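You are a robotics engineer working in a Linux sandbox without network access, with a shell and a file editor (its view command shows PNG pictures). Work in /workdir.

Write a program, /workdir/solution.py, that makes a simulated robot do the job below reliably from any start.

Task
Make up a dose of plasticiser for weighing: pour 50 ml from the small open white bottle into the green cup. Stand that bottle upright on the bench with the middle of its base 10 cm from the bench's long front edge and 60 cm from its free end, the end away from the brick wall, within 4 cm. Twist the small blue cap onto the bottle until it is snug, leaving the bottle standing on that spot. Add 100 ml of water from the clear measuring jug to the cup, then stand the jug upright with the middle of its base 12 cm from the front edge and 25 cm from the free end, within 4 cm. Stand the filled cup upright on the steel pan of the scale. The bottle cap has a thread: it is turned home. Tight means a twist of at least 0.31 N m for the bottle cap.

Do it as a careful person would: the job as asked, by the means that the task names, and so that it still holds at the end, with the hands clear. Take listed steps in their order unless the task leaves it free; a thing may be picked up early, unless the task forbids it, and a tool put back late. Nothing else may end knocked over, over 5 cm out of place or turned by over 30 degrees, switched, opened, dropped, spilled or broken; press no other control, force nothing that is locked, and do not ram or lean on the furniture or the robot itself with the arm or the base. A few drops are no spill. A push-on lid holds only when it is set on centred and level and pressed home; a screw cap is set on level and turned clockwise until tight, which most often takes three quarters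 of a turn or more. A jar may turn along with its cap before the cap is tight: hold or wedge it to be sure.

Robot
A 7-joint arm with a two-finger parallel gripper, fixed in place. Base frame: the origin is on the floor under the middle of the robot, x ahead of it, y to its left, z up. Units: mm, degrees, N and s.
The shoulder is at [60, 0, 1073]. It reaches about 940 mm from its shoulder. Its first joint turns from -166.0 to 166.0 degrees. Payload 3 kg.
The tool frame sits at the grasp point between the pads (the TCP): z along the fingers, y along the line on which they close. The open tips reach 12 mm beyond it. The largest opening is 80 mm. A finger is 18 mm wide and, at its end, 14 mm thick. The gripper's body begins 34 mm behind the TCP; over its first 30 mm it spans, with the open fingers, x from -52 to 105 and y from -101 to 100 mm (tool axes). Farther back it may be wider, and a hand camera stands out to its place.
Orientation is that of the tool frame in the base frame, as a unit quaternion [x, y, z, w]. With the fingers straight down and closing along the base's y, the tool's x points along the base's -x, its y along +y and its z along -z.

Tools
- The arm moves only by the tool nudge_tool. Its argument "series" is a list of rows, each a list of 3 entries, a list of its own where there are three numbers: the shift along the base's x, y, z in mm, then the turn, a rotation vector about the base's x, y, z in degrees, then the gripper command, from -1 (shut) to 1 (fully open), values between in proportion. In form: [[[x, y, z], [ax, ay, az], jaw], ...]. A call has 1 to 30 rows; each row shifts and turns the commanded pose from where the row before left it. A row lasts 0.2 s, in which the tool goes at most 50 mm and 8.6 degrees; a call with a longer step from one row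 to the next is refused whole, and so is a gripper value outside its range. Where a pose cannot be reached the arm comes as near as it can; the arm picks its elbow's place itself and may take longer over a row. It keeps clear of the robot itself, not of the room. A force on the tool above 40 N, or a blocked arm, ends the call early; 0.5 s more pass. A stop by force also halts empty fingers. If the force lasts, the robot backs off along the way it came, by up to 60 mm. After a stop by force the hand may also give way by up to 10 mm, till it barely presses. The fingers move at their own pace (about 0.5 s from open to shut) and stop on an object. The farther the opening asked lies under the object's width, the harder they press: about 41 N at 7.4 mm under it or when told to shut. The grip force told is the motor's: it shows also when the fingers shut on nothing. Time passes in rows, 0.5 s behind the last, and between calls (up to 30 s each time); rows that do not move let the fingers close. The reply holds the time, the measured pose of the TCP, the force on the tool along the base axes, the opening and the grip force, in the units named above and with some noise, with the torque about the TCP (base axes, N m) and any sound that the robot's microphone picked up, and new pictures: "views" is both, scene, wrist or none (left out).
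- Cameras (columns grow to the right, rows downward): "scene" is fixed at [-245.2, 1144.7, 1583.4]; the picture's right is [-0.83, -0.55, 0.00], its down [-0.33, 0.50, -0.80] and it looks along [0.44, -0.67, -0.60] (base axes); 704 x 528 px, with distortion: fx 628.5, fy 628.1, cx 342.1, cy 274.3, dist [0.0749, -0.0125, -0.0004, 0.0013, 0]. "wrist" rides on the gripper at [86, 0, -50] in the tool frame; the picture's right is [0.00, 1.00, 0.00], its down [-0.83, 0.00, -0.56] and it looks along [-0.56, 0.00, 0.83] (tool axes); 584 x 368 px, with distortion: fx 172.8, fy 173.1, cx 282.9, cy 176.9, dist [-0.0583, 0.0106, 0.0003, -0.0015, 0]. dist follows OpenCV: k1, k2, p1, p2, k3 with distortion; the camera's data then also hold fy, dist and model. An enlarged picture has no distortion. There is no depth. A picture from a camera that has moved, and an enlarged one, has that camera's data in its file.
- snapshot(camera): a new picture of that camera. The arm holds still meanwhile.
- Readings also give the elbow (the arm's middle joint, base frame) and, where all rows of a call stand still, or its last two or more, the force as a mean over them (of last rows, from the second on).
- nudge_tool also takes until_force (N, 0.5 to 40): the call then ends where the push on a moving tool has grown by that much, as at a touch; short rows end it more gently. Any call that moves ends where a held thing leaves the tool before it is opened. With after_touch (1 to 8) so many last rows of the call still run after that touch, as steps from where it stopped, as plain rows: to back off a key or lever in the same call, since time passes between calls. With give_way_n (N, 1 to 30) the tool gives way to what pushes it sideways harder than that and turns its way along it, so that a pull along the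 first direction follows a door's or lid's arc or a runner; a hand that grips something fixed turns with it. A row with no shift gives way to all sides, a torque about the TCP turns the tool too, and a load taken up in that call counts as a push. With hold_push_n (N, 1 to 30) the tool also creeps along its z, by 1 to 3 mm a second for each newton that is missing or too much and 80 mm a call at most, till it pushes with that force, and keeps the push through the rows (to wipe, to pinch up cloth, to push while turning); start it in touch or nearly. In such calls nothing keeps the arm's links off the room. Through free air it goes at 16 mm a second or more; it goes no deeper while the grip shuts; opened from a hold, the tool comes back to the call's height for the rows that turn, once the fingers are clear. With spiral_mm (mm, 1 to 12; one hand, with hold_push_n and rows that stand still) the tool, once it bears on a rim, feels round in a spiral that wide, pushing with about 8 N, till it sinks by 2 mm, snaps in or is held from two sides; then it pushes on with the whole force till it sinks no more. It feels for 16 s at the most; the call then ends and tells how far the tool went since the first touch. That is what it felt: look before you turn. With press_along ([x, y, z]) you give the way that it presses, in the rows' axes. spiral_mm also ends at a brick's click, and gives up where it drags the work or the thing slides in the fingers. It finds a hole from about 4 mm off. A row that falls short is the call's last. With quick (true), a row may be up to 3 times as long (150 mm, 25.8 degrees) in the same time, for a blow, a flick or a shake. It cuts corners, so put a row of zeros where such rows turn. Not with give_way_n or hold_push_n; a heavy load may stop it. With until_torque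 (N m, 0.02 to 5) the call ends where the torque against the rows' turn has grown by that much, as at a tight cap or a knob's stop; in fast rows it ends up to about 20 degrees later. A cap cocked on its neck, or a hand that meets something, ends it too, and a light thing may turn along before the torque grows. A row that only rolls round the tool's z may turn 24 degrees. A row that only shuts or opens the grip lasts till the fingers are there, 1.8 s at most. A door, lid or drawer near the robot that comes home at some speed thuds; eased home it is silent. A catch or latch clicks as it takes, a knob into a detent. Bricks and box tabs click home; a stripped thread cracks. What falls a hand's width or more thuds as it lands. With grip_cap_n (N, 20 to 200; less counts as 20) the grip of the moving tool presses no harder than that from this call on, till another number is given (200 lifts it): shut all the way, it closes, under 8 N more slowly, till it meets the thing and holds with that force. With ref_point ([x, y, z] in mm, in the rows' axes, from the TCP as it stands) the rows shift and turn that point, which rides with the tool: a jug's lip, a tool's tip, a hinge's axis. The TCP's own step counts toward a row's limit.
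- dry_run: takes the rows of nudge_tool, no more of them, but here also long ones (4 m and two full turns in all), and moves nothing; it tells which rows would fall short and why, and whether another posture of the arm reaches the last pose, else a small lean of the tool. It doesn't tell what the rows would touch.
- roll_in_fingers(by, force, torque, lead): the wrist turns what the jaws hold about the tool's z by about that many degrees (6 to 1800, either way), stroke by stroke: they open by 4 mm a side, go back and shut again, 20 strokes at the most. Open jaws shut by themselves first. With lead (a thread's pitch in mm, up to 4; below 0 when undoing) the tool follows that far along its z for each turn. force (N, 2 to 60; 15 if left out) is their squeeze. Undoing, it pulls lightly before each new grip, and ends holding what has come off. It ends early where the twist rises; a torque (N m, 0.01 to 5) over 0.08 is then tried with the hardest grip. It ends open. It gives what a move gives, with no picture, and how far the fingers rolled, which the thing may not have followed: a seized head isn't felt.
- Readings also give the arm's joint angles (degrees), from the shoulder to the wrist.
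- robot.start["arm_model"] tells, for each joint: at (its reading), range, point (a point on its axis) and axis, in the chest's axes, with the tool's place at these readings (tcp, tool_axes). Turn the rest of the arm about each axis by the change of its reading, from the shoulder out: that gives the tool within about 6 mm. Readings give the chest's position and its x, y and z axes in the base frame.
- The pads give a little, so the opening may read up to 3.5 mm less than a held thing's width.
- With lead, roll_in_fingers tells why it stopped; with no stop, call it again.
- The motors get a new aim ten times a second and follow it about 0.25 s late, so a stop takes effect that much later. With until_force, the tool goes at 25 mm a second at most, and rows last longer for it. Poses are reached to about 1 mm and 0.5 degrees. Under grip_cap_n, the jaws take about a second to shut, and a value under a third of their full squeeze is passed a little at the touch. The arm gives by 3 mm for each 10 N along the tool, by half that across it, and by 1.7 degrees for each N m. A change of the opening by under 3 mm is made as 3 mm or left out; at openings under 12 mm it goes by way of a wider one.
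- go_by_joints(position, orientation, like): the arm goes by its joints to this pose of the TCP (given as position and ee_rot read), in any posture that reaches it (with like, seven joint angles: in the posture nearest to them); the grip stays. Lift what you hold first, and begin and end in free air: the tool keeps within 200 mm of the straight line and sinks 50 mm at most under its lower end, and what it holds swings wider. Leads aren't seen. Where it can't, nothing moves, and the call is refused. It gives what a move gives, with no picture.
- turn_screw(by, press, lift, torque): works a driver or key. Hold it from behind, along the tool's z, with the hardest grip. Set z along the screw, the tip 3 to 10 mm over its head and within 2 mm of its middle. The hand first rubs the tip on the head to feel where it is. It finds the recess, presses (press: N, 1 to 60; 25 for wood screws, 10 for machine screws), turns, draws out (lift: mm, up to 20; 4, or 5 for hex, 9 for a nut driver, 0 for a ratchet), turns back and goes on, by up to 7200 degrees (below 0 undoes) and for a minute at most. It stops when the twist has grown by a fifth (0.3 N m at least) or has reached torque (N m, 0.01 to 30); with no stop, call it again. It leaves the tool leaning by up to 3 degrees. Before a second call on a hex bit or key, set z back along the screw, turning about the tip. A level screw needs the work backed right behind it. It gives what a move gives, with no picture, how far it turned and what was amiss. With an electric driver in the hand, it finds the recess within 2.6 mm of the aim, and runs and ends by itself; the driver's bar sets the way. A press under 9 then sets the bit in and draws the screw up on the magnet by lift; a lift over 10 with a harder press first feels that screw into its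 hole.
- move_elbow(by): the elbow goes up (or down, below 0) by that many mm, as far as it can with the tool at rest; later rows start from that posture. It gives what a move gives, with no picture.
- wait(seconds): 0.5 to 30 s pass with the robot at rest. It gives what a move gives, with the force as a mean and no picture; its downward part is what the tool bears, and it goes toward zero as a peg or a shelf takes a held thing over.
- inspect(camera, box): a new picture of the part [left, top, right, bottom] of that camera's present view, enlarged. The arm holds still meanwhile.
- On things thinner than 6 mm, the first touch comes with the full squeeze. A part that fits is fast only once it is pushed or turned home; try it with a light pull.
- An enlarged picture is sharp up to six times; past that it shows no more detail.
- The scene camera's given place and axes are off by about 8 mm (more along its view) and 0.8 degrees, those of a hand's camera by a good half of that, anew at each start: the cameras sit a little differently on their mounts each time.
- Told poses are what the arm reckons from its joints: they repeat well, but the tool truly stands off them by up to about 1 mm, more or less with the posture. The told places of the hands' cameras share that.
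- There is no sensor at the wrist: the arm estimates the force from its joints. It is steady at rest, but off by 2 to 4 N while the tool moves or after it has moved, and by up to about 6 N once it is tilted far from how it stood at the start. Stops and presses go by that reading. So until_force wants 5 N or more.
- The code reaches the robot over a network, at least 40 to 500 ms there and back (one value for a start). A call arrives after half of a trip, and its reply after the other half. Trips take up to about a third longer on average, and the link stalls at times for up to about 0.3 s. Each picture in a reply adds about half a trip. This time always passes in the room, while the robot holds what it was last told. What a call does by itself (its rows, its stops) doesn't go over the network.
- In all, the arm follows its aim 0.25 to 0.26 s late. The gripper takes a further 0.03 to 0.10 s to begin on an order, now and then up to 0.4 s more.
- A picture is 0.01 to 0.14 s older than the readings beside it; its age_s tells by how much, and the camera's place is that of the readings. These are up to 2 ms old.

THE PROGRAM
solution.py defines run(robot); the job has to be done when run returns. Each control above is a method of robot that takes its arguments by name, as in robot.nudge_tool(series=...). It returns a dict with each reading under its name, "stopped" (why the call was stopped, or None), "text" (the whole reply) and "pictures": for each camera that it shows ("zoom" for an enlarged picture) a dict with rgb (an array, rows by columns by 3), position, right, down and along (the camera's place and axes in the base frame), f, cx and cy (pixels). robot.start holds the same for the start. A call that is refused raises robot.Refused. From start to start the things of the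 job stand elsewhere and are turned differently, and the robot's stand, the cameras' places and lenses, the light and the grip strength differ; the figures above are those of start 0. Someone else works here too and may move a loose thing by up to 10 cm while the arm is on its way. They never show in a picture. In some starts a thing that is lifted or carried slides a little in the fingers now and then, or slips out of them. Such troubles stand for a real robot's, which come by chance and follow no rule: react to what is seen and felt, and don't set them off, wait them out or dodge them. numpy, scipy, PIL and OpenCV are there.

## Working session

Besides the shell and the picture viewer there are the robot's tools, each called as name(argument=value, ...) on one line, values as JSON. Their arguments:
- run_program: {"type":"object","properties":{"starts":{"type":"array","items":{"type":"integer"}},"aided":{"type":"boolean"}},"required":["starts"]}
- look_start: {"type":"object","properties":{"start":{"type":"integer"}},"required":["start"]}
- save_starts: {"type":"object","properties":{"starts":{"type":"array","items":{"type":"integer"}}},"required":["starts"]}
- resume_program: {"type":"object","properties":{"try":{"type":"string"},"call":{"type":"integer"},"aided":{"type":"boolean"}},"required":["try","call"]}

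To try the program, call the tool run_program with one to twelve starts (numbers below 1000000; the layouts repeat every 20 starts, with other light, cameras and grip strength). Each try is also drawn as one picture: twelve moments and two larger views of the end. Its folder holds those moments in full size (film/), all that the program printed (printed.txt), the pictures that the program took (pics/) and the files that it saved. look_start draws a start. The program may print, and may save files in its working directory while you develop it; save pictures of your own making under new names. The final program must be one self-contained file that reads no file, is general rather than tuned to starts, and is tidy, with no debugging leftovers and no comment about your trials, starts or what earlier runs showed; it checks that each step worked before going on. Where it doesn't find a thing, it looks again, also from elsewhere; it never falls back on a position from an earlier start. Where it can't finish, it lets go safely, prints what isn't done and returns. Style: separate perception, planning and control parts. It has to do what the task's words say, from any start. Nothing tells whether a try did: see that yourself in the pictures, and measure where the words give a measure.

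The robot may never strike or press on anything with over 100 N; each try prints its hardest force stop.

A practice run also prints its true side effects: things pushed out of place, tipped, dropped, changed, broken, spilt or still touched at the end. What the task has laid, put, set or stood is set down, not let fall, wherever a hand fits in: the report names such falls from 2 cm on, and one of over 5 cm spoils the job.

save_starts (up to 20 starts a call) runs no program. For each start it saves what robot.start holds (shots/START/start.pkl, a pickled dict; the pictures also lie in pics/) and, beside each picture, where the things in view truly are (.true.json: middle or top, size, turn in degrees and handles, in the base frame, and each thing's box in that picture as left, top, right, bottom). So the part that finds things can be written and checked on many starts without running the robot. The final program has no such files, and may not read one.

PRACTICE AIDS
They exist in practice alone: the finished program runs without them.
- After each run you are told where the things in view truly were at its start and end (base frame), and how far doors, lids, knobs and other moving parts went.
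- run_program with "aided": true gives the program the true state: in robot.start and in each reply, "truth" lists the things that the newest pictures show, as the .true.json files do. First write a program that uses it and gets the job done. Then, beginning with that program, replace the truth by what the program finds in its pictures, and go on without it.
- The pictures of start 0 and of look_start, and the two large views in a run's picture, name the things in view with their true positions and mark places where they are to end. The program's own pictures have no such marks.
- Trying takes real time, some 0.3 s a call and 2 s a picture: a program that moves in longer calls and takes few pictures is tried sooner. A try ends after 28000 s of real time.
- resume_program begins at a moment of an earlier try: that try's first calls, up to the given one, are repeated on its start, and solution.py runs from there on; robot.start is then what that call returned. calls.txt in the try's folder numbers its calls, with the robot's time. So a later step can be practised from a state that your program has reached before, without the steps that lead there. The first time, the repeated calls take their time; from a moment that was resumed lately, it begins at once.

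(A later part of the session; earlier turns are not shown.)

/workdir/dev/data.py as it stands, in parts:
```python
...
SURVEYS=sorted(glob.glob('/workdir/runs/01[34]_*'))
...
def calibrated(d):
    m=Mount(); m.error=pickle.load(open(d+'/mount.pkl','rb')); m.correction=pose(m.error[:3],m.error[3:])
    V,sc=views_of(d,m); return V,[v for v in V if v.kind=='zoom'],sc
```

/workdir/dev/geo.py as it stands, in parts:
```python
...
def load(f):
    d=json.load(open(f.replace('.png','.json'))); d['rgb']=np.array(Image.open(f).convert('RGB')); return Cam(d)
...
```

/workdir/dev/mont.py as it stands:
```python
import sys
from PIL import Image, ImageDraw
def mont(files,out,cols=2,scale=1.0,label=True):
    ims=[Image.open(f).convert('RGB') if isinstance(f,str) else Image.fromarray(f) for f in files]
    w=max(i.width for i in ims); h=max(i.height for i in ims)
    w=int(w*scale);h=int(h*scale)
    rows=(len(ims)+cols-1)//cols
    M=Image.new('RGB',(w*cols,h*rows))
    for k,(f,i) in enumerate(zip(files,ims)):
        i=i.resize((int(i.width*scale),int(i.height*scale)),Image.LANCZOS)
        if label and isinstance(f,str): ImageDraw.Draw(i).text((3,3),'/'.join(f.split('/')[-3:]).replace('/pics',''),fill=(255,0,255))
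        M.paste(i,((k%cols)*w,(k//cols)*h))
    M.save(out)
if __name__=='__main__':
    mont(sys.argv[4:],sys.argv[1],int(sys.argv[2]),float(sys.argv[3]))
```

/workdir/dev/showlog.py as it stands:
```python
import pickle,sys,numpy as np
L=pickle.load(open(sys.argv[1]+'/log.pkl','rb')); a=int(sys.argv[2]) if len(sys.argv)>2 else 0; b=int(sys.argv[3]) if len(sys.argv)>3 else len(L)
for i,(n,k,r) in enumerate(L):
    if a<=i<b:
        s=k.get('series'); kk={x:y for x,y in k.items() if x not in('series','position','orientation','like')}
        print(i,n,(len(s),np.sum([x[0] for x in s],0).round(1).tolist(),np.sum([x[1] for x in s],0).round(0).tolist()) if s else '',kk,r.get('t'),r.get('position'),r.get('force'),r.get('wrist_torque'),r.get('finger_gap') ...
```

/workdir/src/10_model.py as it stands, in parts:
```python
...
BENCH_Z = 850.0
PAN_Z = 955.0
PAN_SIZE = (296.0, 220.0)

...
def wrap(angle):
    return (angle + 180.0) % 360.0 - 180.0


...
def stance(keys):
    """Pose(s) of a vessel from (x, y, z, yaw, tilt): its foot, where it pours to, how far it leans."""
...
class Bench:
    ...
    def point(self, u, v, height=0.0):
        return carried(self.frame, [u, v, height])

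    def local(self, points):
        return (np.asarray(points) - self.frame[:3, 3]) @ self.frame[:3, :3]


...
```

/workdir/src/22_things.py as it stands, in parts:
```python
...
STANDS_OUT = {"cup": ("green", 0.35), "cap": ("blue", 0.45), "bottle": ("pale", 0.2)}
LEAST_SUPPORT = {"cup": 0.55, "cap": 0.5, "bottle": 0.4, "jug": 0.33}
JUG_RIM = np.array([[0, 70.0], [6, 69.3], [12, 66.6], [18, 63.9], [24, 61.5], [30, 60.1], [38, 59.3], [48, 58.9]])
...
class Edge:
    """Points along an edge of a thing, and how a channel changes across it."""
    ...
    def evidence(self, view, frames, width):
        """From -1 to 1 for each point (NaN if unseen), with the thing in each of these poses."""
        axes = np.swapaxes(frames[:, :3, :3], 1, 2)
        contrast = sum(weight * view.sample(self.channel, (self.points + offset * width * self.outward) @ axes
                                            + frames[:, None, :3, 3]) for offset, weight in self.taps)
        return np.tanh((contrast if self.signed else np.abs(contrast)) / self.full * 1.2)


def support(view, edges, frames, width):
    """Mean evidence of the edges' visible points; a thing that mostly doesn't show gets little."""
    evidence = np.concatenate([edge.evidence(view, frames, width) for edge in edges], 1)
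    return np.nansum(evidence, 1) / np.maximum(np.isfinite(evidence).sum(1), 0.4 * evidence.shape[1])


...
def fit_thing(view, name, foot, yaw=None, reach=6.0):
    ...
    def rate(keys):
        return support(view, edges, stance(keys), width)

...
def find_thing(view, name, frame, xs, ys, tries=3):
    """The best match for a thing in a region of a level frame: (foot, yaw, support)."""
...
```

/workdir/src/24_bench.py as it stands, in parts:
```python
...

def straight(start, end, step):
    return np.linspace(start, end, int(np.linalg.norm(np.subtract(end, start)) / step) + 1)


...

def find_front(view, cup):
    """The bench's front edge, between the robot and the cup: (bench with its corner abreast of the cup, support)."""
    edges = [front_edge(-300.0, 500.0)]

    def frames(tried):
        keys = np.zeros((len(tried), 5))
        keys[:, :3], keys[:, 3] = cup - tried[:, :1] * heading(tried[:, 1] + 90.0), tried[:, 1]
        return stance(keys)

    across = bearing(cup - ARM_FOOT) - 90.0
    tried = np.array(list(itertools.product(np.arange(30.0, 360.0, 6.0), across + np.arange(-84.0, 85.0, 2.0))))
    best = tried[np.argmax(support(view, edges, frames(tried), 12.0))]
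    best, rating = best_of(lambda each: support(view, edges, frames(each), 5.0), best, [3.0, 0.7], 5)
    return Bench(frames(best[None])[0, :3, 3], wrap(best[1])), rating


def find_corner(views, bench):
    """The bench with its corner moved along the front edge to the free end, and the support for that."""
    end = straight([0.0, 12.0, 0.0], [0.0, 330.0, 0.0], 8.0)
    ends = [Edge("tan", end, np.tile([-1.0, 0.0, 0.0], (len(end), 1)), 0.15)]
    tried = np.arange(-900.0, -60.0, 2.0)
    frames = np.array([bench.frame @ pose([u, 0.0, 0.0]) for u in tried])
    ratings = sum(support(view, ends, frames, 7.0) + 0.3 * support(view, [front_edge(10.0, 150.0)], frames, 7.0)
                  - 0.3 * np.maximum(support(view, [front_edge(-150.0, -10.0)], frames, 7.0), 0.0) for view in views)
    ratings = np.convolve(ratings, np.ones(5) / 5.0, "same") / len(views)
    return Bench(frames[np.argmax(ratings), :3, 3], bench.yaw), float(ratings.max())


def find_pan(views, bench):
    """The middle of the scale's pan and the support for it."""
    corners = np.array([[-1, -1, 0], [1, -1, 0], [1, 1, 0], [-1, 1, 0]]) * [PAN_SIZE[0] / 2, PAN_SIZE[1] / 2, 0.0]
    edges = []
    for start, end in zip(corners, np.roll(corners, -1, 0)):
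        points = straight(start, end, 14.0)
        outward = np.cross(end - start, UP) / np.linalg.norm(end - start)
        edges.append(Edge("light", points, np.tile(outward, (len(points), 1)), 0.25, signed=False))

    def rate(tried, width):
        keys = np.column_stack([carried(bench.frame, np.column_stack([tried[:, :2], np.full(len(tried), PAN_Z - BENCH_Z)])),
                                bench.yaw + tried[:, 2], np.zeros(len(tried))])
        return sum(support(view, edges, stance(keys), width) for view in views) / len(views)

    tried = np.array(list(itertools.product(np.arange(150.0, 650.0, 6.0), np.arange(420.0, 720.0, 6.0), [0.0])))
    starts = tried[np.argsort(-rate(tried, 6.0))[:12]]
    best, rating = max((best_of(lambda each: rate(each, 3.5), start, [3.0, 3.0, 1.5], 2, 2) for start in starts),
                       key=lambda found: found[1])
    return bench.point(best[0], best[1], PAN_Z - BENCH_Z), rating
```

View /tmp/a.png

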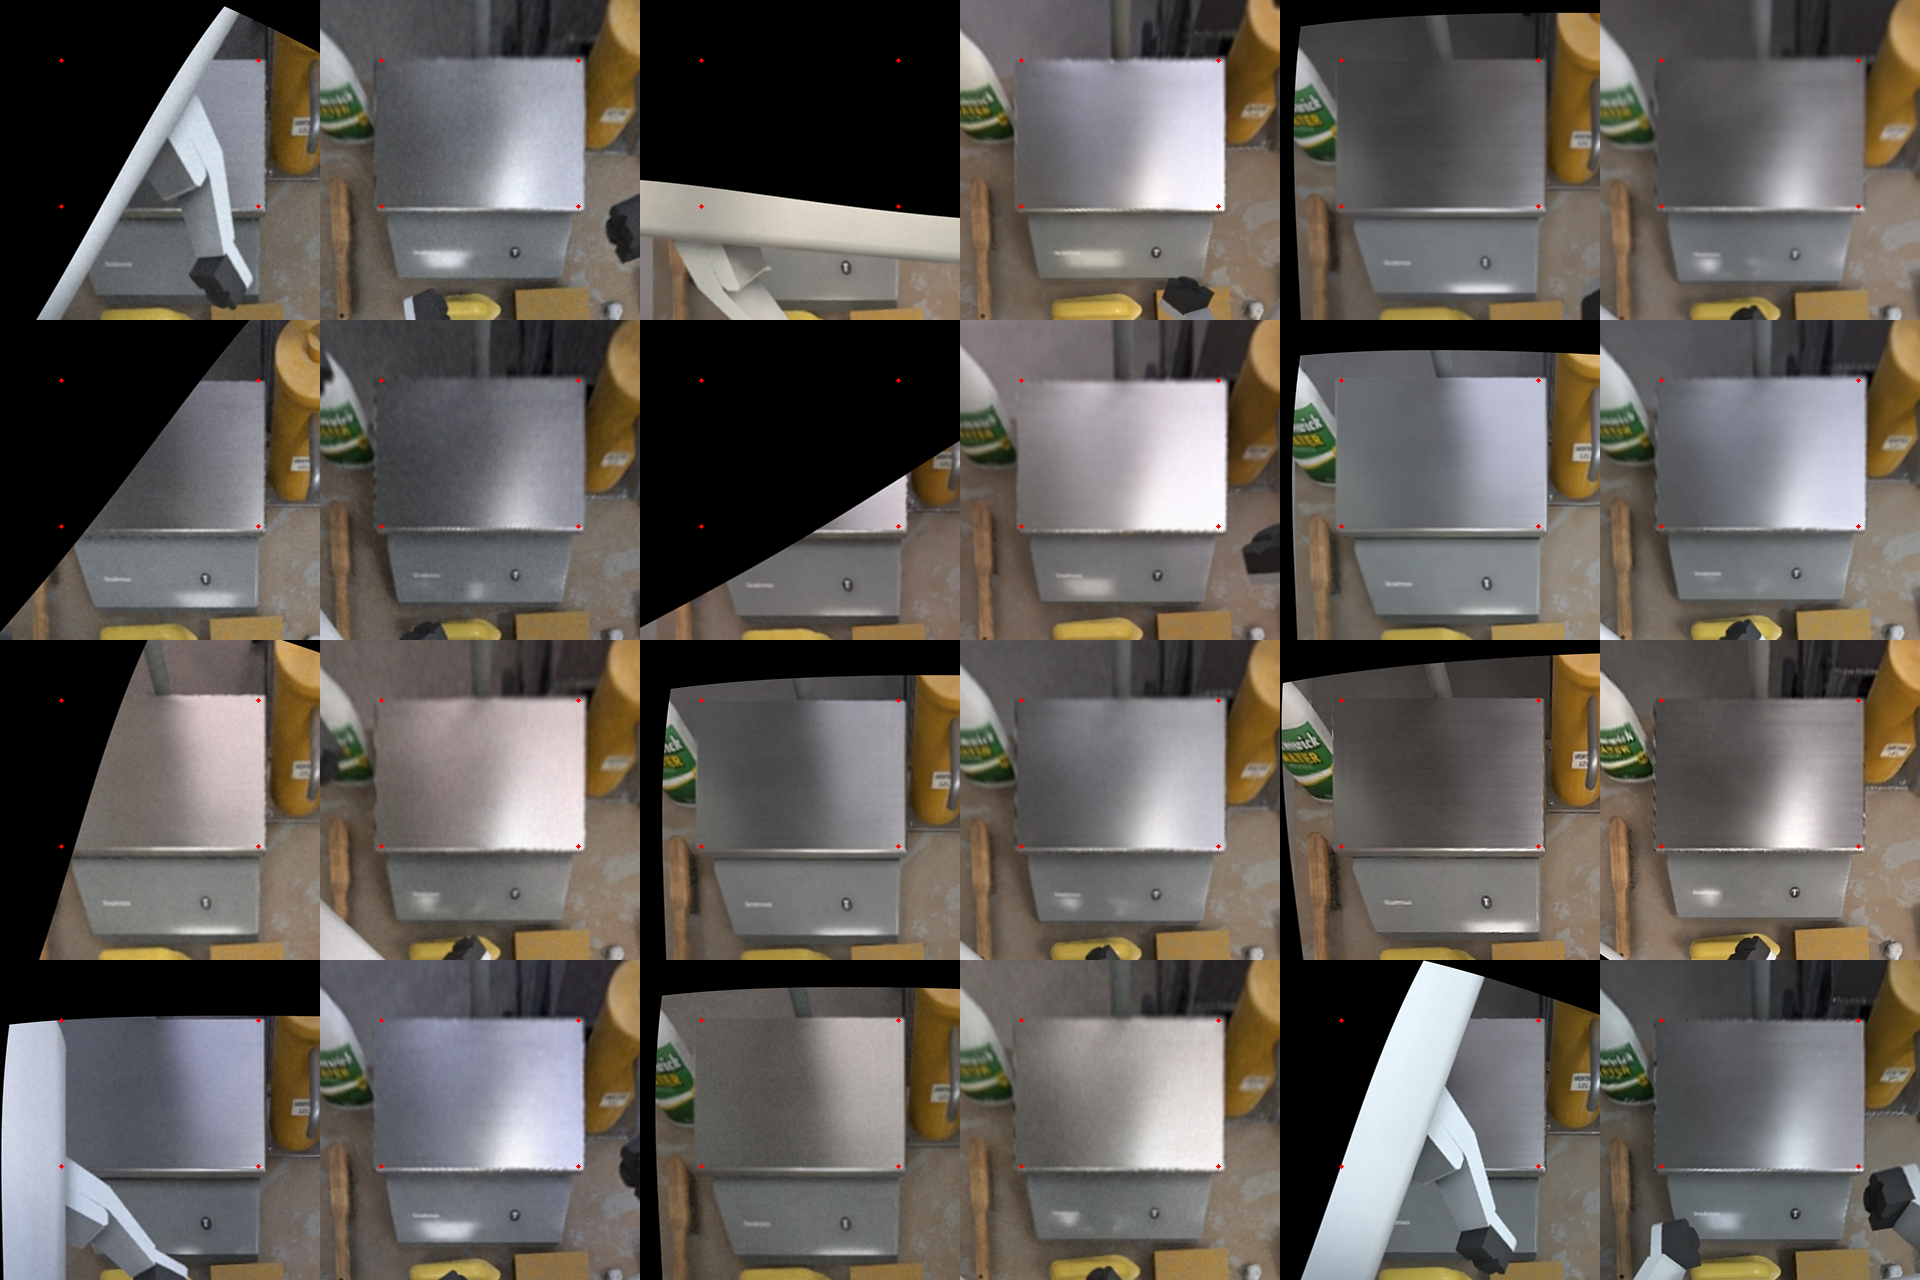

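```bash
cd /workdir && python3 - <<'E'
p='src/10_model.py'; s=open(p).read()
s=s.replace("PAN_SIZE = (296.0, 220.0)","PAN_SIZE = (316.0, 230.0)\nSCALE_FRONT = (196.0, 36.0)         # the housing's front edge: ahead of the pan's middle, over the bench")
open(p,'w').write(s)
p='src/22_things.py'; s=open(p).read()
s=s.replace('''def support(view, edges, frames, width):
    """Mean evidence of the edges' visible points; a thing that mostly doesn't show gets little."""''','''def support(view, edges, frames, width, shown=0.4):
    """Mean evidence of the edges' visible points, less where under this share of them shows."""''').replace("0.4 * evidence.shape[1]","shown * evidence.shape[1]")
s=s.replace("return support(view, edges, stance(keys), width)","return support(view, edges, stance(keys), width, 0.85 if name == \"jug\" else 0.5)")
s=s.replace('"jug": 0.33}','"jug": 0.55}')
open(p,'w').write(s)
p='src/24_bench.py'; s=open(p).read()
a=s.index("    corners = np.array([[-1"); b=s.index("    def rate(tried, width)")
s=s[:a]+'''    wide, deep = PAN_SIZE[0] / 2, PAN_SIZE[1] / 2
    ahead, below = SCALE_FRONT[0], SCALE_FRONT[1] - (PAN_Z - BENCH_Z)
    edges = [line_edge("light", [-wide, y, 0.0], [wide, y, 0.0], [0.0, 1.0, 0.0], 0.25, signed=False) for y in (-deep, deep)]
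    edges += [line_edge("tan", [x, -deep, 0.0], [x, deep / 2, 0.0], [-np.sign(x), 0.0, 0.0], 0.12) for x in (-wide, wide)]
    edges.append(line_edge("tan", [-wide, -ahead, below], [wide, -ahead, below], [0.0, 1.0, 0.0], 0.12))

'''+s[b:]
s=s.replace("support(view, edges, stance(keys), width) for","support(view, edges, stance(keys), width, 0.85) for")
a=s.index("def straight"); b=s.index("def find_front")
s=s[:a]+'''def line_edge(channel, start, end, outward, full, signed=True):
    points = np.linspace(start, end, int(np.linalg.norm(np.subtract(end, start)) / 10.0) + 1)
    return Edge(channel, points, np.tile(outward, (len(points), 1)), full, signed=signed)


def front_edge(first, last):
    return line_edge("tan", [first, 0.0, 0.0], [last, 0.0, 0.0], [0.0, -1.0, 0.0], 0.15)


'''+s[b:]
s=s.replace('''    end = straight([0.0, 12.0, 0.0], [0.0, 330.0, 0.0], 8.0)
    ends = [Edge("tan", end, np.tile([-1.0, 0.0, 0.0], (len(end), 1)), 0.15)]
''','''    ends = [line_edge("tan", [0.0, 12.0, 0.0], [0.0, 330.0, 0.0], [-1.0, 0.0, 0.0], 0.15)]
''')
open(p,'w').write(s)
E
cat > /tmp/t.py <<'E'
import sys,time; sys.path.insert(0,'/workdir/dev')
from data import *
for d in SURVEYS:
    V,Z,sc=calibrated(d); W=[v for v in V if v.kind=='wrist']; b=sc.bench
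    s=d[-7:]
    for name,v in (('jug',Z[1]),('jug',Z[-1]),('jug',W[2])):
        f,y,r=find_thing(v,name,b.frame,np.arange(30,1100,2.),np.arange(10,330,2.))
        s+=f' |{(f-sc.foot[name])[:2].round(1)} {r:.2f}'+(f' {wrap(y-sc.yaw[name]):.1f}' if name=='jug' else '')
    s+=' none'+''.join(f" {find_thing(v,n,b.frame,np.arange(u0,u1,2.),np.arange(10,330,2.))[2]:.2f}" for v,n,u0,u1 in ((Z[2],'jug',600,1100),(W[2],'cap',0,650),(W[2],'bottle',0,650),(W[4],'cup',620,1100)))
    t0=time.time()
    p,r=find_pan(W[3:4],b); s+=f' pan {(p-sc.pan)[:2].round()} {r:.2f}'
    p,r=find_pan(W[4:5],b); s+=f' nopan {r:.2f}'
    fb,r=find_front(W[1],sc.foot['cup']); s+=f' front {b.local(fb.point(0,0))[1]:.1f} {wrap(fb.yaw-b.yaw):.1f} {r:.2f}'
    cb,r=find_corner(W[2:3],fb); s+=f' end {b.local(cb.point(0,0))[:2].round()} {r:.2f}'
    cb,r=find_corner(W[4:5],fb); s+=f' noend {b.local(cb.point(0,0))[:1].round()} {r:.2f}'
    print(s)
E
python3 /tmp/t.py
```

```text
start24 |[-0.7 -7.8] 0.38 9.6 |[0.9 0.5] 0.82 -0.4 |[ 2.9 -6.2] 0.48 -117.0 none 0.40 0.34 0.35 0.07 pan [-3.  1.] 0.82 nopan 0.31 front -1.7 0.5 0.78 end [-1. -6.] 0.83 noend [415.] 0.26
start35 |[-0.5 -1.3] 0.82 -0.3 |[-0.1 -1.1] 0.89 -0.1 |[-0.5 -0.4] 0.75 -0.2 none 0.42 0.54 0.36 0.08 pan [-3. -2.] 0.86 nopan 0.16 front -3.2 0.3 0.56 end [ 1. -6.] 1.03 noend [-429.] 0.00
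start21 |[-0.3 -0.2] 0.70 0.5 |[0.2 1.2] 0.81 -0.9 |[ 0.4 -0.1] 0.63 -0.1 none 0.42 0.48 0.23 0.08 pan [-1. -4.] 0.71 nopan 0.14 front -0.3 0.5 0.83 end [-19.  -5.] 0.71 noend [273.] 0.40
start22 |[-1.  -0.1] 0.69 -0.9 |[ 0.2 -0.1] 0.78 0.8 |[-1.5 -0.7] 0.64 -1.9 none 0.35 0.30 0.25 0.09 pan [-2. -3.] 0.73 nopan 0.53 front 0.5 0.2 0.83 end [-8. -1.] 0.74 noend [410.] 0.31
start23 |[ 1.9 -0.5] 0.79 0.1 |[ 1.3 -0.7] 0.82 -0.2 |[ 1.8 -0.4] 0.75 0.0 none 0.40 0.58 0.23 0.09 pan [ 3. -6.] 0.83 nopan 0.27 front -1.7 0.2 0.66 end [-1. -3.] 0.64 noend [404.] 0.23
start26 |[1.6 0.5] 0.83 -0.3 |[ 1.6 -0.3] 0.85 -0.5 |[1.5 0.4] 0.73 0.2 none 0.36 0.62 0.47 0.08 pan [ 2. -3.] 0.82 nopan 0.50 front -0.3 0.3 0.77 end [-1. -3.] 0.86 noend [369.] 0.47
start27 |[-0.1  1.6] 0.92 0.6 |[-1.   1.3] 0.96 -0.2 |[-0.2  1.7] 0.79 -0.4 none 0.42 0.57 0.59 0.09 pan [-0. -4.] 0.78 nopan 0.18 front -0.5 0.1 0.71 end [-8. -1.] 0.62 noend [366.] 0.32
start29 |[ 0.4 -0.3] 0.89 -0.5 |[ 1.  -0.7] 0.87 0.3 |[ 0.3 -0.5] 0.81 0.2 none 0.37 0.59 0.51 0.08 pan [-0. -4.] 0.79 nopan 0.52 front -3.1 0.9 0.82 end [ -4. -11.] 0.63 noend [366.] 0.39
start31 |[-1.   1.7] 0.90 0.4 |[-0.4 -0.3] 0.86 0.1 |[-0.8  1.6] 0.84 0.3 none 0.34 0.53 0.71 0.07 pan [-5.  0.] 0.78 nopan 0.25 front -0.6 0.4 0.83 end [-0. -4.] 0.64 noend [262.] 0.49
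start32 |[-0.3 -0.9] 0.79 0.4 |[-1.  -0.3] 0.79 -1.5 |[-0.8 -1.5] 0.75 0.1 none 0.38 0.32 0.49 0.09 pan [-2. -4.] 0.81 nopan 0.07 front 0.5 0.2 0.79 end [-2. -1.] 0.81 noend [284.] 0.38
start38 |[ 6.8 -2.7] 0.45 -58.2 |[-1.2 -0.6] 0.87 1.0 |[-0.5 -0.5] 0.50 0.1 none 0.32 0.44 0.40 0.08 pan [-2. -3.] 0.80 nopan 0.28 front -2.5 0.9 0.71 end [  0. -10.] 0.64 noend [114.] 0.48
start39 |[-0.1 -0.7] 0.76 -0.3 |[-1.3 -0.9] 0.89 -1.6 |[-0.5 -0.4] 0.73 -0.5 none 0.37 0.52 0.29 0.06 pan [-1. -4.] 0.80 nopan 0.08 front 0.0 0.1 0.82 end [-1. -1.] 0.89 noend [9.] 0.48
```

```bash
cd /workdir && for r in 006_start0 007_start0 008_start0 008_start5 009_start5 010_start5 011_start5; do echo $r: $(ls runs/$r/pics/*.png | xargs -n1 basename | sed 's/.png//' | tr '\n' ' '); done
```

```text
006_start0: 000_scene 000_wrist 006_wrist 009_wrist 013_wrist 024_wrist 036_wrist 048_wrist 057_zoom 061_wrist 070_zoom 074_wrist 083_zoom 086_wrist 096_zoom 099_wrist 109_zoom 112_wrist 121_zoom 125_wrist 134_zoom 135_scene 135_wrist 136_scene 136_wrist 146_wrist 147_zoom 153_scene 153_wrist 160_wrist 161_zoom
007_start0: 150_scene 150_wrist 152_scene 152_wrist 155_scene 155_wrist 158_wrist 167_wrist 176_wrist 182_zoom 183_wrist 187_wrist 193_zoom 194_wrist 197_wrist 204_zoom 205_wrist 208_wrist 215_zoom 216_wrist 219_wrist 226_zoom 227_wrist 230_wrist 236_zoom 237_wrist 239_wrist 242_wrist 244_wrist 246_wrist 248_scene 248_wrist 249_scene 249_wrist 257_wrist 258_zoom 264_scene 264_wrist 277_zoom
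008_start0: 000_scene 000_wrist 005_wrist 008_wrist 013_wrist 015_wrist 017_wrist 018_wrist 019_wrist 021_wrist 022_wrist 023_wrist 027_wrist 031_wrist 032_wrist 034_wrist 035_wrist 037_wrist 038_wrist 043_wrist
008_start5: 000_scene 000_wrist 005_wrist 008_wrist 013_wrist 015_wrist 017_wrist 018_wrist 020_wrist 021_wrist 022_wrist 024_wrist 028_wrist 032_wrist 033_wrist 034_wrist 036_wrist 037_wrist 038_wrist 044_wrist 046_wrist 049_wrist 052_wrist 055_wrist 059_wrist 064_wrist 069_wrist 074_scene 078_wrist 083_scene 085_wrist 088_wrist 095_wrist 099_scene 103_wrist 108_scene 112_wrist 117_scene 119_wrist 122_wrist 129_wrist
009_start5: 023_wrist 031_wrist 032_wrist 033_wrist 034_wrist 036_wrist 037_wrist 038_wrist 039_wrist 057_wrist 058_wrist 060_wrist 061_wrist 062_wrist 069_wrist 071_wrist 072_wrist 073_wrist 074_wrist 079_wrist 081_wrist 082_wrist 083_wrist 084_wrist
010_start5: 021_wrist 039_wrist 044_wrist 050_wrist 058_wrist 063_wrist 068_wrist 073_wrist 078_wrist 083_wrist 089_wrist 095_wrist 101_wrist 106_wrist 112_wrist 117_wrist 122_wrist
011_start5: 021_wrist 046_wrist 047_wrist 048_wrist 049_wrist 050_wrist 052_wrist 053_wrist 054_wrist 055_wrist 056_wrist 058_wrist 059_wrist 060_wrist 061_wrist 062_wrist 064_wrist 065_wrist 066_wrist 067_wrist 068_wrist 070_wrist 071_wrist 072_wrist 076_wrist 077_wrist 078_wrist 080_wrist 081_wrist 082_wrist 083_wrist 084_wrist 086_wrist 087_wrist 088_wrist 089_wrist 090_wrist 092_wrist 093_wrist 094_wrist 095_wrist 096_wrist 098_wrist 099_wrist 100_wrist 101_wrist 102_wrist 104_wrist 105_wrist 106_wrist 107_wrist 108_wrist 110_wrist 111_wrist 112_wrist 113_wrist 114_wrist 115_wrist 117_wrist 118_wrist 119_wrist 120_wrist 121_wrist 122_wrist 124_wrist 125_wrist 126_wrist 127_wrist 128_wrist 129_wrist 131_wrist 132_wrist 133_wrist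 134_wrist 135_wrist 136_wrist 137_wrist 139_wrist 140_wrist 141_wrist 142_wrist 143_wrist 144_wrist 145_wrist 147_wrist 148_wrist 149_wrist 150_wrist 151_wrist 152_wrist 153_wrist 154_wrist 156_wrist
```

```bash
cd /workdir && python3 dev/mont.py /tmp/a.png 3 1.0 runs/008_start0/pics/{005,008,013,015,017,018}_wrist.png runs/006_start0/pics/{006,009,013}_wrist.png runs/006_start0/pics/{146_wrist,147_zoom,161_zoom}.png
```

```text
(no output)
```

View /tmp/a.png

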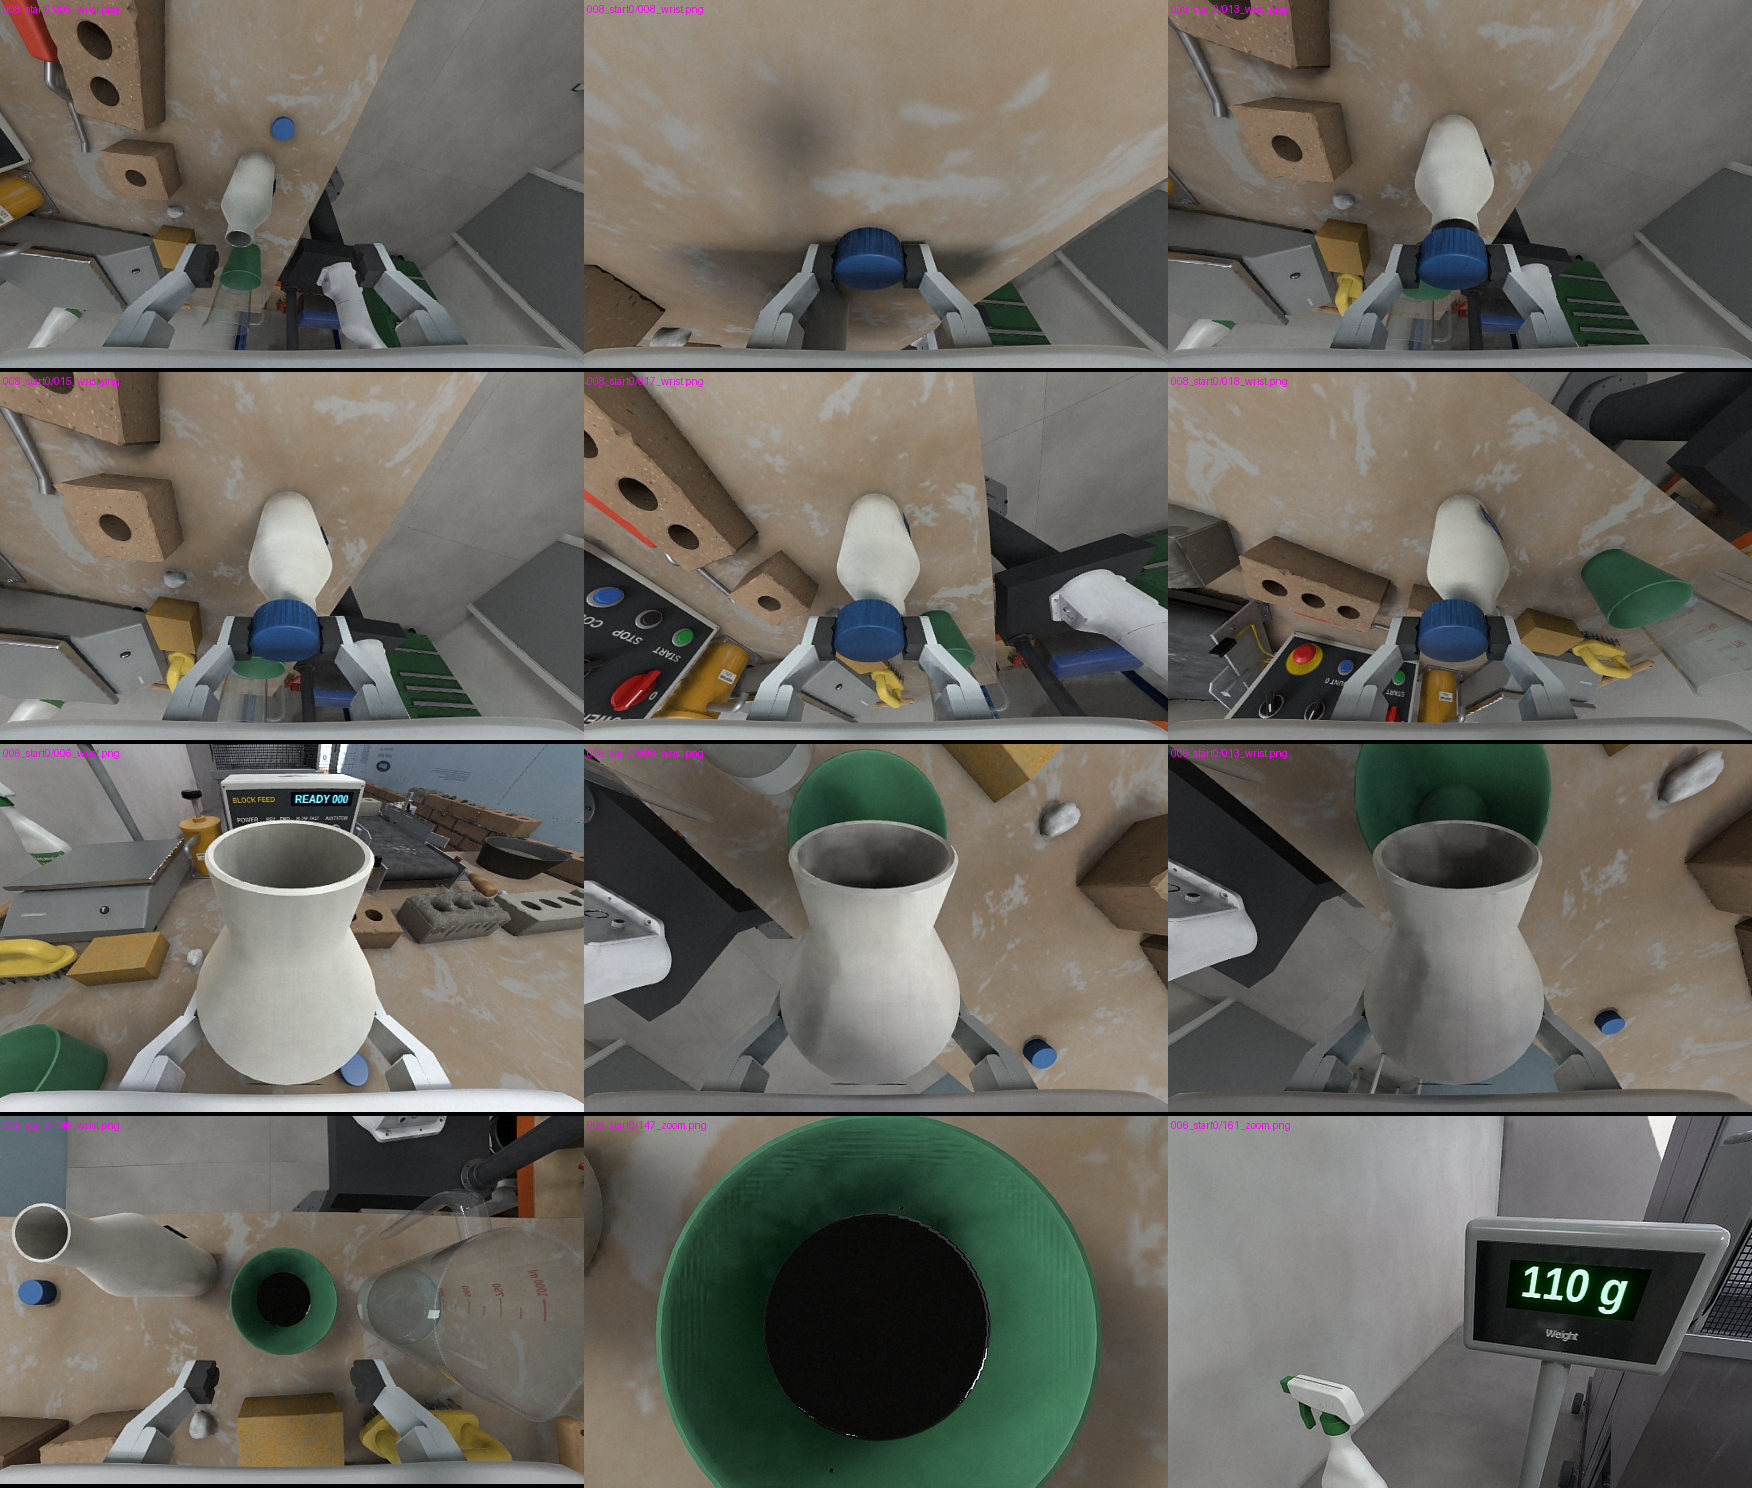

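```bash
cd /workdir && python3 dev/showlog.py runs/011_start5 0 62 | cut -c1-230; ls runs/011_start5; tail -5 runs/011_start5/printed.txt | cut -c1-300
```

```text
0 start  {} 21.6 [547.7, 440.5, 1028.8] [-0.6, 0.8, 2.2] [0.03, 0.04, 0.05] 36.8 stopped in row 11: the force on the tool
1 nudge_tool (6, [0.0, 0.0, -6.0], [0.0, 0.0, 0.0]) {} 23.5 [547.8, 441.0, 1022.5] [-1.7, 0.4, 1.4] [0.05, -0.05, 0.03] 36.5 
2 nudge_tool (6, [0.0, 0.0, -6.0], [0.0, 0.0, 0.0]) {} 25.4 [548.2, 441.2, 1019.8] [-1.8, -0.9, 7.6] [0.11, -0.11, 0.04] 36.5 
3 nudge_tool (2, [0.0, 0.0, -2.2], [0.0, 0.0, 0.0]) {} 26.5 [548.4, 441.4, 1019.8] [-2.1, -1.4, 11.2] [0.13, -0.2, 0.06] 36.5 
4 nudge_tool (17, [0.0, 0.0, -4.5], [0.0, 0.0, -246.0]) {'views': 'wrist'} 30.6 [549.4, 441.8, 1015.9] [-0.1, 1.6, 11.1] [0.07, -0.03, -0.08] 36.5 
5 nudge_tool (1, [0.0, 0.0, 5.8], [0.0, 0.0, 0.0]) {} 31.7 [548.6, 440.9, 1016.0] [-1.1, 1.2, 2.4] [-0.04, -0.11, -0.07] 36.5 
6 nudge_tool (2, [0.0, 0.0, 0.0], [0.0, 0.0, 0.0]) {} 33.2 [548.6, 441.1, 1015.3] [-0.9, 1.2, 0.9] [-0.04, -0.11, 0.06] 52.5 
7 nudge_tool (1, [0.0, 0.0, 10.0], [0.0, 0.0, 0.0]) {} 34.1 [548.6, 440.9, 1025.3] [-0.3, 0.2, -1.1] [0.05, -0.08, -0.08] 52.5 
8 nudge_tool (11, [0.0, 0.0, 0.0], [0.0, 0.0, 220.0]) {} 37.0 [548.1, 441.1, 1025.5] [-0.8, 0.6, 0.1] [0.09, 0.0, -0.02] 52.5 
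9 nudge_tool (2, [0.0, 0.0, 0.0], [0.0, 0.0, -2.0]) {} 38.1 [548.2, 441.1, 1025.3] [-0.5, 0.3, 0.7] [0.1, 0.04, -0.03] 52.5 
10 nudge_tool (2, [0.0, 0.0, 0.0], [0.0, 0.0, -2.0]) {} 39.3 [548.3, 441.0, 1025.2] [-0.1, 0.7, 1.0] [0.12, 0.0, -0.03] 52.5 
11 nudge_tool (2, [0.0, 0.0, 0.0], [0.0, 0.0, -2.0]) {} 40.4 [548.3, 441.0, 1025.2] [0.0, 1.4, 1.1] [0.02, 0.06, -0.05] 52.5 
12 nudge_tool (2, [0.0, 0.0, 0.0], [0.0, 0.0, -2.0]) {} 41.5 [548.3, 440.9, 1025.2] [-0.4, 1.1, 1.0] [-0.04, -0.08, 0.01] 52.5 
13 nudge_tool (2, [0.0, 0.0, 0.0], [0.0, 0.0, -2.0]) {} 42.6 [548.4, 440.8, 1025.1] [-0.4, 1.2, 0.4] [-0.03, -0.05, 0.03] 52.5 
14 nudge_tool (2, [0.0, 0.0, 0.0], [0.0, 0.0, -2.0]) {} 43.7 [548.4, 440.8, 1025.1] [-0.1, 1.5, 0.7] [-0.09, 0.04, 0.05] 52.5 
15 nudge_tool (2, [0.0, 0.0, 0.0], [0.0, 0.0, -2.0]) {} 44.9 [548.3, 441.0, 1025.0] [-0.2, 1.4, 1.0] [-0.09, 0.0, -0.1] 52.5 
16 nudge_tool (2, [0.0, 0.0, 0.0], [0.0, 0.0, -2.0]) {} 46.0 [548.4, 440.8, 1024.9] [-0.5, 1.3, 0.9] [0.02, -0.02, -0.07] 52.5 
17 nudge_tool (2, [0.0, 0.0, 0.0], [0.0, 0.0, -2.0]) {} 47.1 [548.5, 440.8, 1024.9] [-0.5, 1.2, 1.2] [-0.06, -0.17, 0.01] 52.5 
18 nudge_tool (2, [0.0, 0.0, 0.0], [0.0, 0.0, -2.0]) {} 48.3 [548.3, 440.9, 1024.8] [-0.7, 0.9, 0.7] [0.02, -0.04, 0.06] 52.5 
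19 nudge_tool (1, [-0.3, 0.0, -9.4], [0.0, 0.0, 0.0]) {} 49.2 [547.6, 441.6, 1015.8] [0.4, 0.1, 1.9] [0.13, 0.04, 0.05] 52.5 
20 nudge_tool (2, [0.0, 0.0, 0.0], [0.0, 0.0, 0.0]) {} 51.0 [548.1, 441.2, 1015.9] [0.6, 0.6, 1.9] [0.07, 0.01, 0.0] 36.5 
21 nudge_tool (2, [0.0, 0.0, -12.0], [0.0, 0.0, 0.0]) {} 52.1 [548.1, 441.3, 1015.8] [-0.3, -2.2, 24.1] [-0.04, 0.17, -0.01] 36.5 
22 nudge_tool (2, [0.0, 0.0, -5.4], [0.0, 0.0, 0.0]) {} 53.3 [548.1, 441.5, 1015.6] [-1.6, -3.9, 33.4] [-0.1, 0.17, 0.0] 36.5 
23 nudge_tool (2, [0.0, 0.0, -0.8], [0.0, 0.0, 0.0]) {} 54.4 [548.1, 441.6, 1015.6] [-2.0, -4.5, 35.2] [-0.13, 0.16, 0.01] 36.5 
24 nudge_tool (2, [0.0, 0.0, 0.0], [0.0, 0.0, -2.0]) {'views': 'wrist'} 55.5 [548.2, 441.7, 1015.6] [-1.8, -4.6, 35.4] [-0.26, 0.1, -0.01] 36.5 
25 nudge_tool (2, [0.0, 0.0, 0.0], [0.0, 0.0, -2.0]) {'views': 'wrist'} 56.7 [548.2, 441.7, 1015.6] [-2.0, -4.4, 35.4] [-0.21, 0.02, -0.01] 36.5 
26 nudge_tool (2, [0.0, 0.0, 0.0], [0.0, 0.0, -2.0]) {'views': 'wrist'} 58.0 [548.3, 441.8, 1015.5] [-2.4, -4.2, 35.3] [-0.24, 0.21, 0.05] 36.5 
27 nudge_tool (2, [0.0, 0.0, 0.0], [0.0, 0.0, -2.0]) {'views': 'wrist'} 59.2 [548.3, 441.9, 1015.5] [-3.1, -3.7, 35.3] [-0.32, 0.07, -0.1] 36.5 
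28 nudge_tool (2, [0.0, 0.0, 0.0], [0.0, 0.0, -2.0]) {'views': 'wrist'} 60.5 [548.4, 441.9, 1015.5] [-2.8, -3.1, 35.3] [-0.32, 0.08, 0.03] 36.5 
29 nudge_tool (2, [0.0, 0.0, 0.0], [0.0, 0.0, -2.0]) {'views': 'wrist'} 61.7 [548.4, 442.0, 1015.5] [-2.9, -3.0, 34.6] [-0.31, 0.02, 0.1] 36.5 
30 nudge_tool (2, [0.0, 0.0, 0.0], [0.0, 0.0, -2.0]) {'views': 'wrist'} 63.0 [548.5, 442.5, 1015.4] [-2.8, -3.1, 34.4] [-0.22, 0.0, 0.19] 36.5 
31 nudge_tool (2, [0.0, 0.0, 0.0], [0.0, 0.0, -2.0]) {'views': 'wrist'} 64.2 [548.6, 442.5, 1015.3] [-2.0, -3.6, 34.5] [-0.21, 0.01, 0.1] 36.5 
32 nudge_tool (2, [0.0, 0.0, 0.0], [0.0, 0.0, -2.0]) {'views': 'wrist'} 65.5 [548.6, 442.6, 1015.3] [-2.2, -3.4, 34.5] [-0.32, -0.05, 0.15] 36.5 
33 nudge_tool (2, [0.0, 0.0, 0.0], [0.0, 0.0, -2.0]) {'views': 'wrist'} 66.7 [548.6, 442.6, 1015.3] [-1.5, -2.6, 34.5] [-0.28, 0.08, 0.15] 36.5 
34 nudge_tool (2, [0.0, 0.0, 0.0], [0.0, 0.0, -2.0]) {'views': 'wrist'} 68.0 [548.6, 442.6, 1015.3] [0.4, -1.3, 34.5] [-0.28, 0.08, 0.1] 36.5 
35 nudge_tool (2, [0.0, 0.0, 0.0], [0.0, 0.0, -2.0]) {'views': 'wrist'} 69.2 [548.7, 442.7, 1015.3] [-1.7, -3.2, 35.2] [-0.25, 0.05, 0.14] 36.5 
36 nudge_tool (2, [0.0, 0.0, 0.0], [0.0, 0.0, -2.0]) {'views': 'wrist'} 70.4 [548.8, 442.7, 1015.3] [-2.5, -2.1, 34.0] [-0.13, 0.02, 0.39] 36.5 
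37 nudge_tool (2, [0.0, 0.0, 0.0], [0.0, 0.0, -2.0]) {'views': 'wrist'} 71.6 [548.7, 442.6, 1015.2] [-0.6, 0.5, 34.5] [-0.31, -0.04, 0.1] 36.5 
38 nudge_tool (2, [0.0, 0.0, 0.0], [0.0, 0.0, -2.0]) {'views': 'wrist'} 72.9 [548.7, 442.6, 1015.2] [-0.7, 0.1, 34.7] [-0.3, 0.0, 0.16] 36.5 
39 nudge_tool (2, [0.0, 0.0, 0.0], [0.0, 0.0, -2.0]) {'views': 'wrist'} 74.1 [548.7, 442.6, 1015.2] [-0.9, 0.1, 34.1] [-0.23, -0.07, 0.24] 36.5 
40 nudge_tool (2, [0.0, 0.0, 0.0], [0.0, 0.0, -2.0]) {'views': 'wrist'} 75.3 [548.7, 442.7, 1015.2] [-0.9, 0.1, 33.9] [-0.31, 0.03, 0.33] 36.5 
41 nudge_tool (2, [0.0, 0.0, 0.0], [0.0, 0.0, -2.0]) {'views': 'wrist'} 76.6 [548.8, 442.6, 1015.2] [0.1, 0.1, 33.9] [-0.25, 0.19, 0.24] 36.5 
42 nudge_tool (2, [0.0, 0.0, 0.0], [0.0, 0.0, -2.0]) {'views': 'wrist'} 77.8 [548.8, 442.7, 1015.1] [0.5, -0.8, 33.9] [-0.3, 0.15, 0.42] 36.5 
43 nudge_tool (2, [0.0, 0.0, 0.0], [0.0, 0.0, -2.0]) {'views': 'wrist'} 79.0 [548.9, 442.6, 1015.1] [0.1, -0.5, 33.4] [-0.24, 0.1, 0.2] 36.5 
44 nudge_tool (2, [0.0, 0.0, 0.0], [0.0, 0.0, -2.0]) {'views': 'wrist'} 80.3 [548.9, 442.7, 1015.1] [0.4, -1.4, 33.2] [-0.38, 0.15, 0.32] 36.5 
45 nudge_tool (2, [0.0, 0.0, 0.0], [0.0, 0.0, -2.0]) {'views': 'wrist'} 81.5 [548.9, 442.7, 1015.1] [-1.1, 0.3, 32.7] [-0.34, -0.05, 0.23] 36.5 
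46 nudge_tool (12, [0.0, 0.0, 0.0], [0.0, 0.0, 30.0]) {'views': 'wrist'} 84.8 [548.1, 442.9, 1015.3] [-4.3, -0.9, 33.6] [-0.08, 0.29, -0.28] 36.5 
47 nudge_tool (2, [0.0, 0.0, -0.7], [0.0, 0.0, 0.0]) {} 86.0 [548.2, 442.9, 1015.3] [-4.2, -0.9, 33.6] [-0.09, 0.28, -0.21] 36.5 
48 nudge_tool (2, [0.0, 0.0, -0.7], [0.0, 0.0, 0.0]) {} 87.1 [548.1, 442.8, 1015.3] [-1.7, -0.2, 35.3] [-0.14, 0.33, -0.12] 36.5 
49 nudge_tool (2, [0.0, 0.0, 0.0], [0.0, 0.0, -2.0]) {'views': 'wrist'} 88.2 [548.2, 442.9, 1015.3] [-1.8, -0.6, 35.3] [-0.03, -0.11, 0.43] 36.5 
50 nudge_tool (2, [0.0, 0.0, 0.0], [0.0, 0.0, -2.0]) {'views': 'wrist'} 89.5 [548.3, 442.9, 1015.3] [-0.2, 0.0, 35.1] [-0.19, 0.16, 0.33] 36.5 
51 nudge_tool (2, [0.0, 0.0, 0.0], [0.0, 0.0, -2.0]) {'views': 'wrist'} 90.7 [548.6, 443.1, 1015.3] [-0.5, -0.3, 34.3] [-0.29, -0.04, 0.25] 36.5 
52 nudge_tool (2, [0.0, 0.0, 0.0], [0.0, 0.0, -2.0]) {'views': 'wrist'} 91.9 [548.7, 443.6, 1015.1] [-0.4, -0.1, 34.2] [-0.25, -0.11, 0.27] 36.5 
53 nudge_tool (2, [0.0, 0.0, 0.0], [0.0, 0.0, -2.0]) {'views': 'wrist'} 93.2 [549.0, 443.8, 1015.1] [-0.5, -0.5, 33.8] [-0.09, -0.02, 0.4] 36.5 
54 nudge_tool (2, [0.0, 0.0, 0.0], [0.0, 0.0, -2.0]) {'views': 'wrist'} 94.4 [548.8, 443.5, 1014.8] [1.1, 0.6, 34.1] [0.15, -0.07, 0.32] 36.5 
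55 nudge_tool (2, [0.0, 0.0, 0.0], [0.0, 0.0, -2.0]) {'views': 'wrist'} 95.7 [548.7, 443.7, 1014.7] [0.4, -0.1, 34.5] [0.28, -0.22, 0.36] 36.5 
56 nudge_tool (2, [0.0, 0.0, 0.0], [0.0, 0.0, -2.0]) {'views': 'wrist'} 96.9 [548.7, 443.7, 1014.7] [0.5, -0.1, 34.2] [0.12, -0.06, 0.37] 36.5 
57 nudge_tool (2, [0.0, 0.0, 0.0], [0.0, 0.0, -2.0]) {'views': 'wrist'} 98.1 [548.6, 443.8, 1014.7] [1.0, 0.1, 34.0] [0.24, -0.04, 0.46] 36.5 
58 nudge_tool (2, [0.0, 0.0, 0.0], [0.0, 0.0, -2.0]) {'views': 'wrist'} 99.4 [548.6, 443.8, 1014.7] [1.5, 0.5, 33.5] [0.04, 0.08, 0.32] 36.5 
59 nudge_tool (2, [0.0, 0.0, 0.0], [0.0, 0.0, -2.0]) {'views': 'wrist'} 100.7 [548.8, 443.7, 1014.7] [0.8, 2.6, 33.1] [-0.11, -0.16, 0.29] 36.5 
60 nudge_tool (2, [0.0, 0.0, 0.0], [0.0, 0.0, -2.0]) {'views': 'wrist'} 101.9 [549.0, 443.7, 1014.7] [0.6, 2.8, 32.4] [-0.14, 0.0, 0.25] 36.5 
61 nudge_tool (2, [0.0, 0.0, 0.0], [0.0, 0.0, -2.0]) {'views': 'wrist'} 103.2 [549.1, 444.0, 1014.6] [0.4, -0.3, 33.9] [-0.06, -0.11, 0.25] 36.5 
calls.txt
film
film.png
log.pkl
pics
printed.txt
solution.py
D 3 -51.18 [-0.07, -0.39, 0.3] [-0.6, 1.2, 33.1] [([550.0, 443.0, 1010.0], 77.0)] [([550.0, 443.0, 932.0], -12.0)] 1014.6 
D 3 -52.72 [-0.06, -0.44, 0.28] [-0.7, 1.3, 33.5] [([550.0, 443.0, 1010.0], 76.0)] [([550.0, 443.0, 932.0], -14.0)] 1014.6 
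push 996.2 [549.5, 443.3, 1014.6] 33.5 0.28 -72.7 [([550.0, 443.0, 1010.0], 76.0)] [([550.0, 443.0, 932.0], -14.0)]  []
loosened [549.7, 443.6, 1014.6] 34.3 -0.15 -99.6 [([551.0, 444.0, 1010.0], 104.0)] [([551.0, 444.0, 932.0], 14.0)]  []
relax [547.7, 441.1, 1015.1] 2.1 -0.02 -100.6 [([548.0, 441.0, 1011.0], 105.0)] [([548.0, 440.0, 933.0], 15.0)]  []
```

```bash
cd /workdir && python3 - <<'E'
import pickle
L=pickle.load(open('runs/011_start5/log.pkl','rb'))
print(L[40][2]['text']); print(L[40][2].keys())
for n,k,r in L:
    if n=='wait': print(r['text'], r.keys()); break
for n,k,r in L[::-1]:
    if r.get('truth'): print(r['truth']); break
E
```

```text
t: 75.3
position: [548.7, 442.7, 1015.2]
ee_rot: [0.95, -0.311, 0.003, -0.004]
force: [-0.9, 0.1, 33.9]
wrist_torque: [-0.31, 0.03, 0.33]
finger_gap: 36.5
gripper_force: 28.2
joint angles: [5.2, 28.6, 43.9, 96.4, -22.0, 63.3, -88.2]
elbow: [258.1, 74.9, 1322.0]
joints allow a turn about the tool's z of: [220.0, -140.0]
chest position: [-0.7, -0.3, 1073.0]
chest axes: [[1.0, 0.0, 0.0006], [0.0, 1.0, 0.0005], [-0.0006, -0.0005, 1.0]]
dict_keys(['stopped', 'text', 't', 'position', 'ee_rot', 'force', 'wrist_torque', 'finger_gap', 'gripper_force', 'joint angles', 'elbow', "joints allow a turn about the tool's z of", 'chest position', 'chest axes', 'truth', 'cams'])
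[{'name': 'plasticiser bottle', 'centre': [548.0, 441.0, 932.0], 'size': [70.0, 70.0, 165.0], 'yaw': 15.0, 'tilt': 0, 'foot_top_z': [850.0, 1015.0]}, {'name': 'mixing cup', 'centre': [280.0, 426.0, 893.0], 'size': [104.0, 101.0, 85.0], 'yaw': 0.0, 'tilt': 0, 'foot_top_z': [850.0, 935.0]}, {'name': 'front of the bench', 'top': [700.0, 440.0, 850.0], 'size': [1680.0, 220.0], 'yaw': 0.0}, {'name': 'measuring jug', 'centre': [144.0, 438.0, 922.0], 'size': [173.0, 120.0, 145.0], 'yaw': -96.0, 'tilt': 0, 'foot_top_z': [850.0, 995.0], 'handles': [[136.0, 359.0, 930.0]]}, {'name': 'bench scale pan', 'top': [140.0, 866.0, 955.0], 'size': [296.0, 220.0], 'yaw': 0.0}, {'name': 'bottle cap', 'centre': [548.0, 441.0, 1010.0], 'size': [38.0, 37.0, 16.0], 'yaw': 105.0, 'tilt': 0, 'foot_top_z': [1002.0, 1018.0]}, {'name': 'half brick', 'centre': [520.0, 641.0, 878.0], 'size': [92.0, 92.0, 57.0], 'yaw': 8.0, 'tilt': 0, 'foot_top_z': [850.0, 907.0]}, {'name': 'mortar dropping', 'centre': [400.0, 606.0, 861.0], 'size': [39.0, 30.0, 23.0], 'yaw': 100.0, 'tilt': 0, 'foot_top_z': [850.0, 873.0]}, {'name': 'face brick', 'centre': [710.0, 651.0, 878.0], 'size': [194.0, 92.0, 57.0], 'yaw': -4.0, 'tilt': 0, 'foot_top_z': [850.0, 907.0]}, {'name': 'masonry sponge', 'centre': [270.0, 606.0, 873.0], 'corners': [[329.0, 646.0, 877.0], [207.0, 639.0, 877.0], [211.0, 566.0, 877.0], [333.0, 573.0, 877.0]], 'top_z': 895.0}, {'name': 'jointing iron', 'centre': [643.0, 761.0, 864.0], 'size': [254.0, 24.0, 31.0], 'yaw': 178.0, 'tilt': 0, 'foot_top_z': [848.0, 879.0]}]
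```

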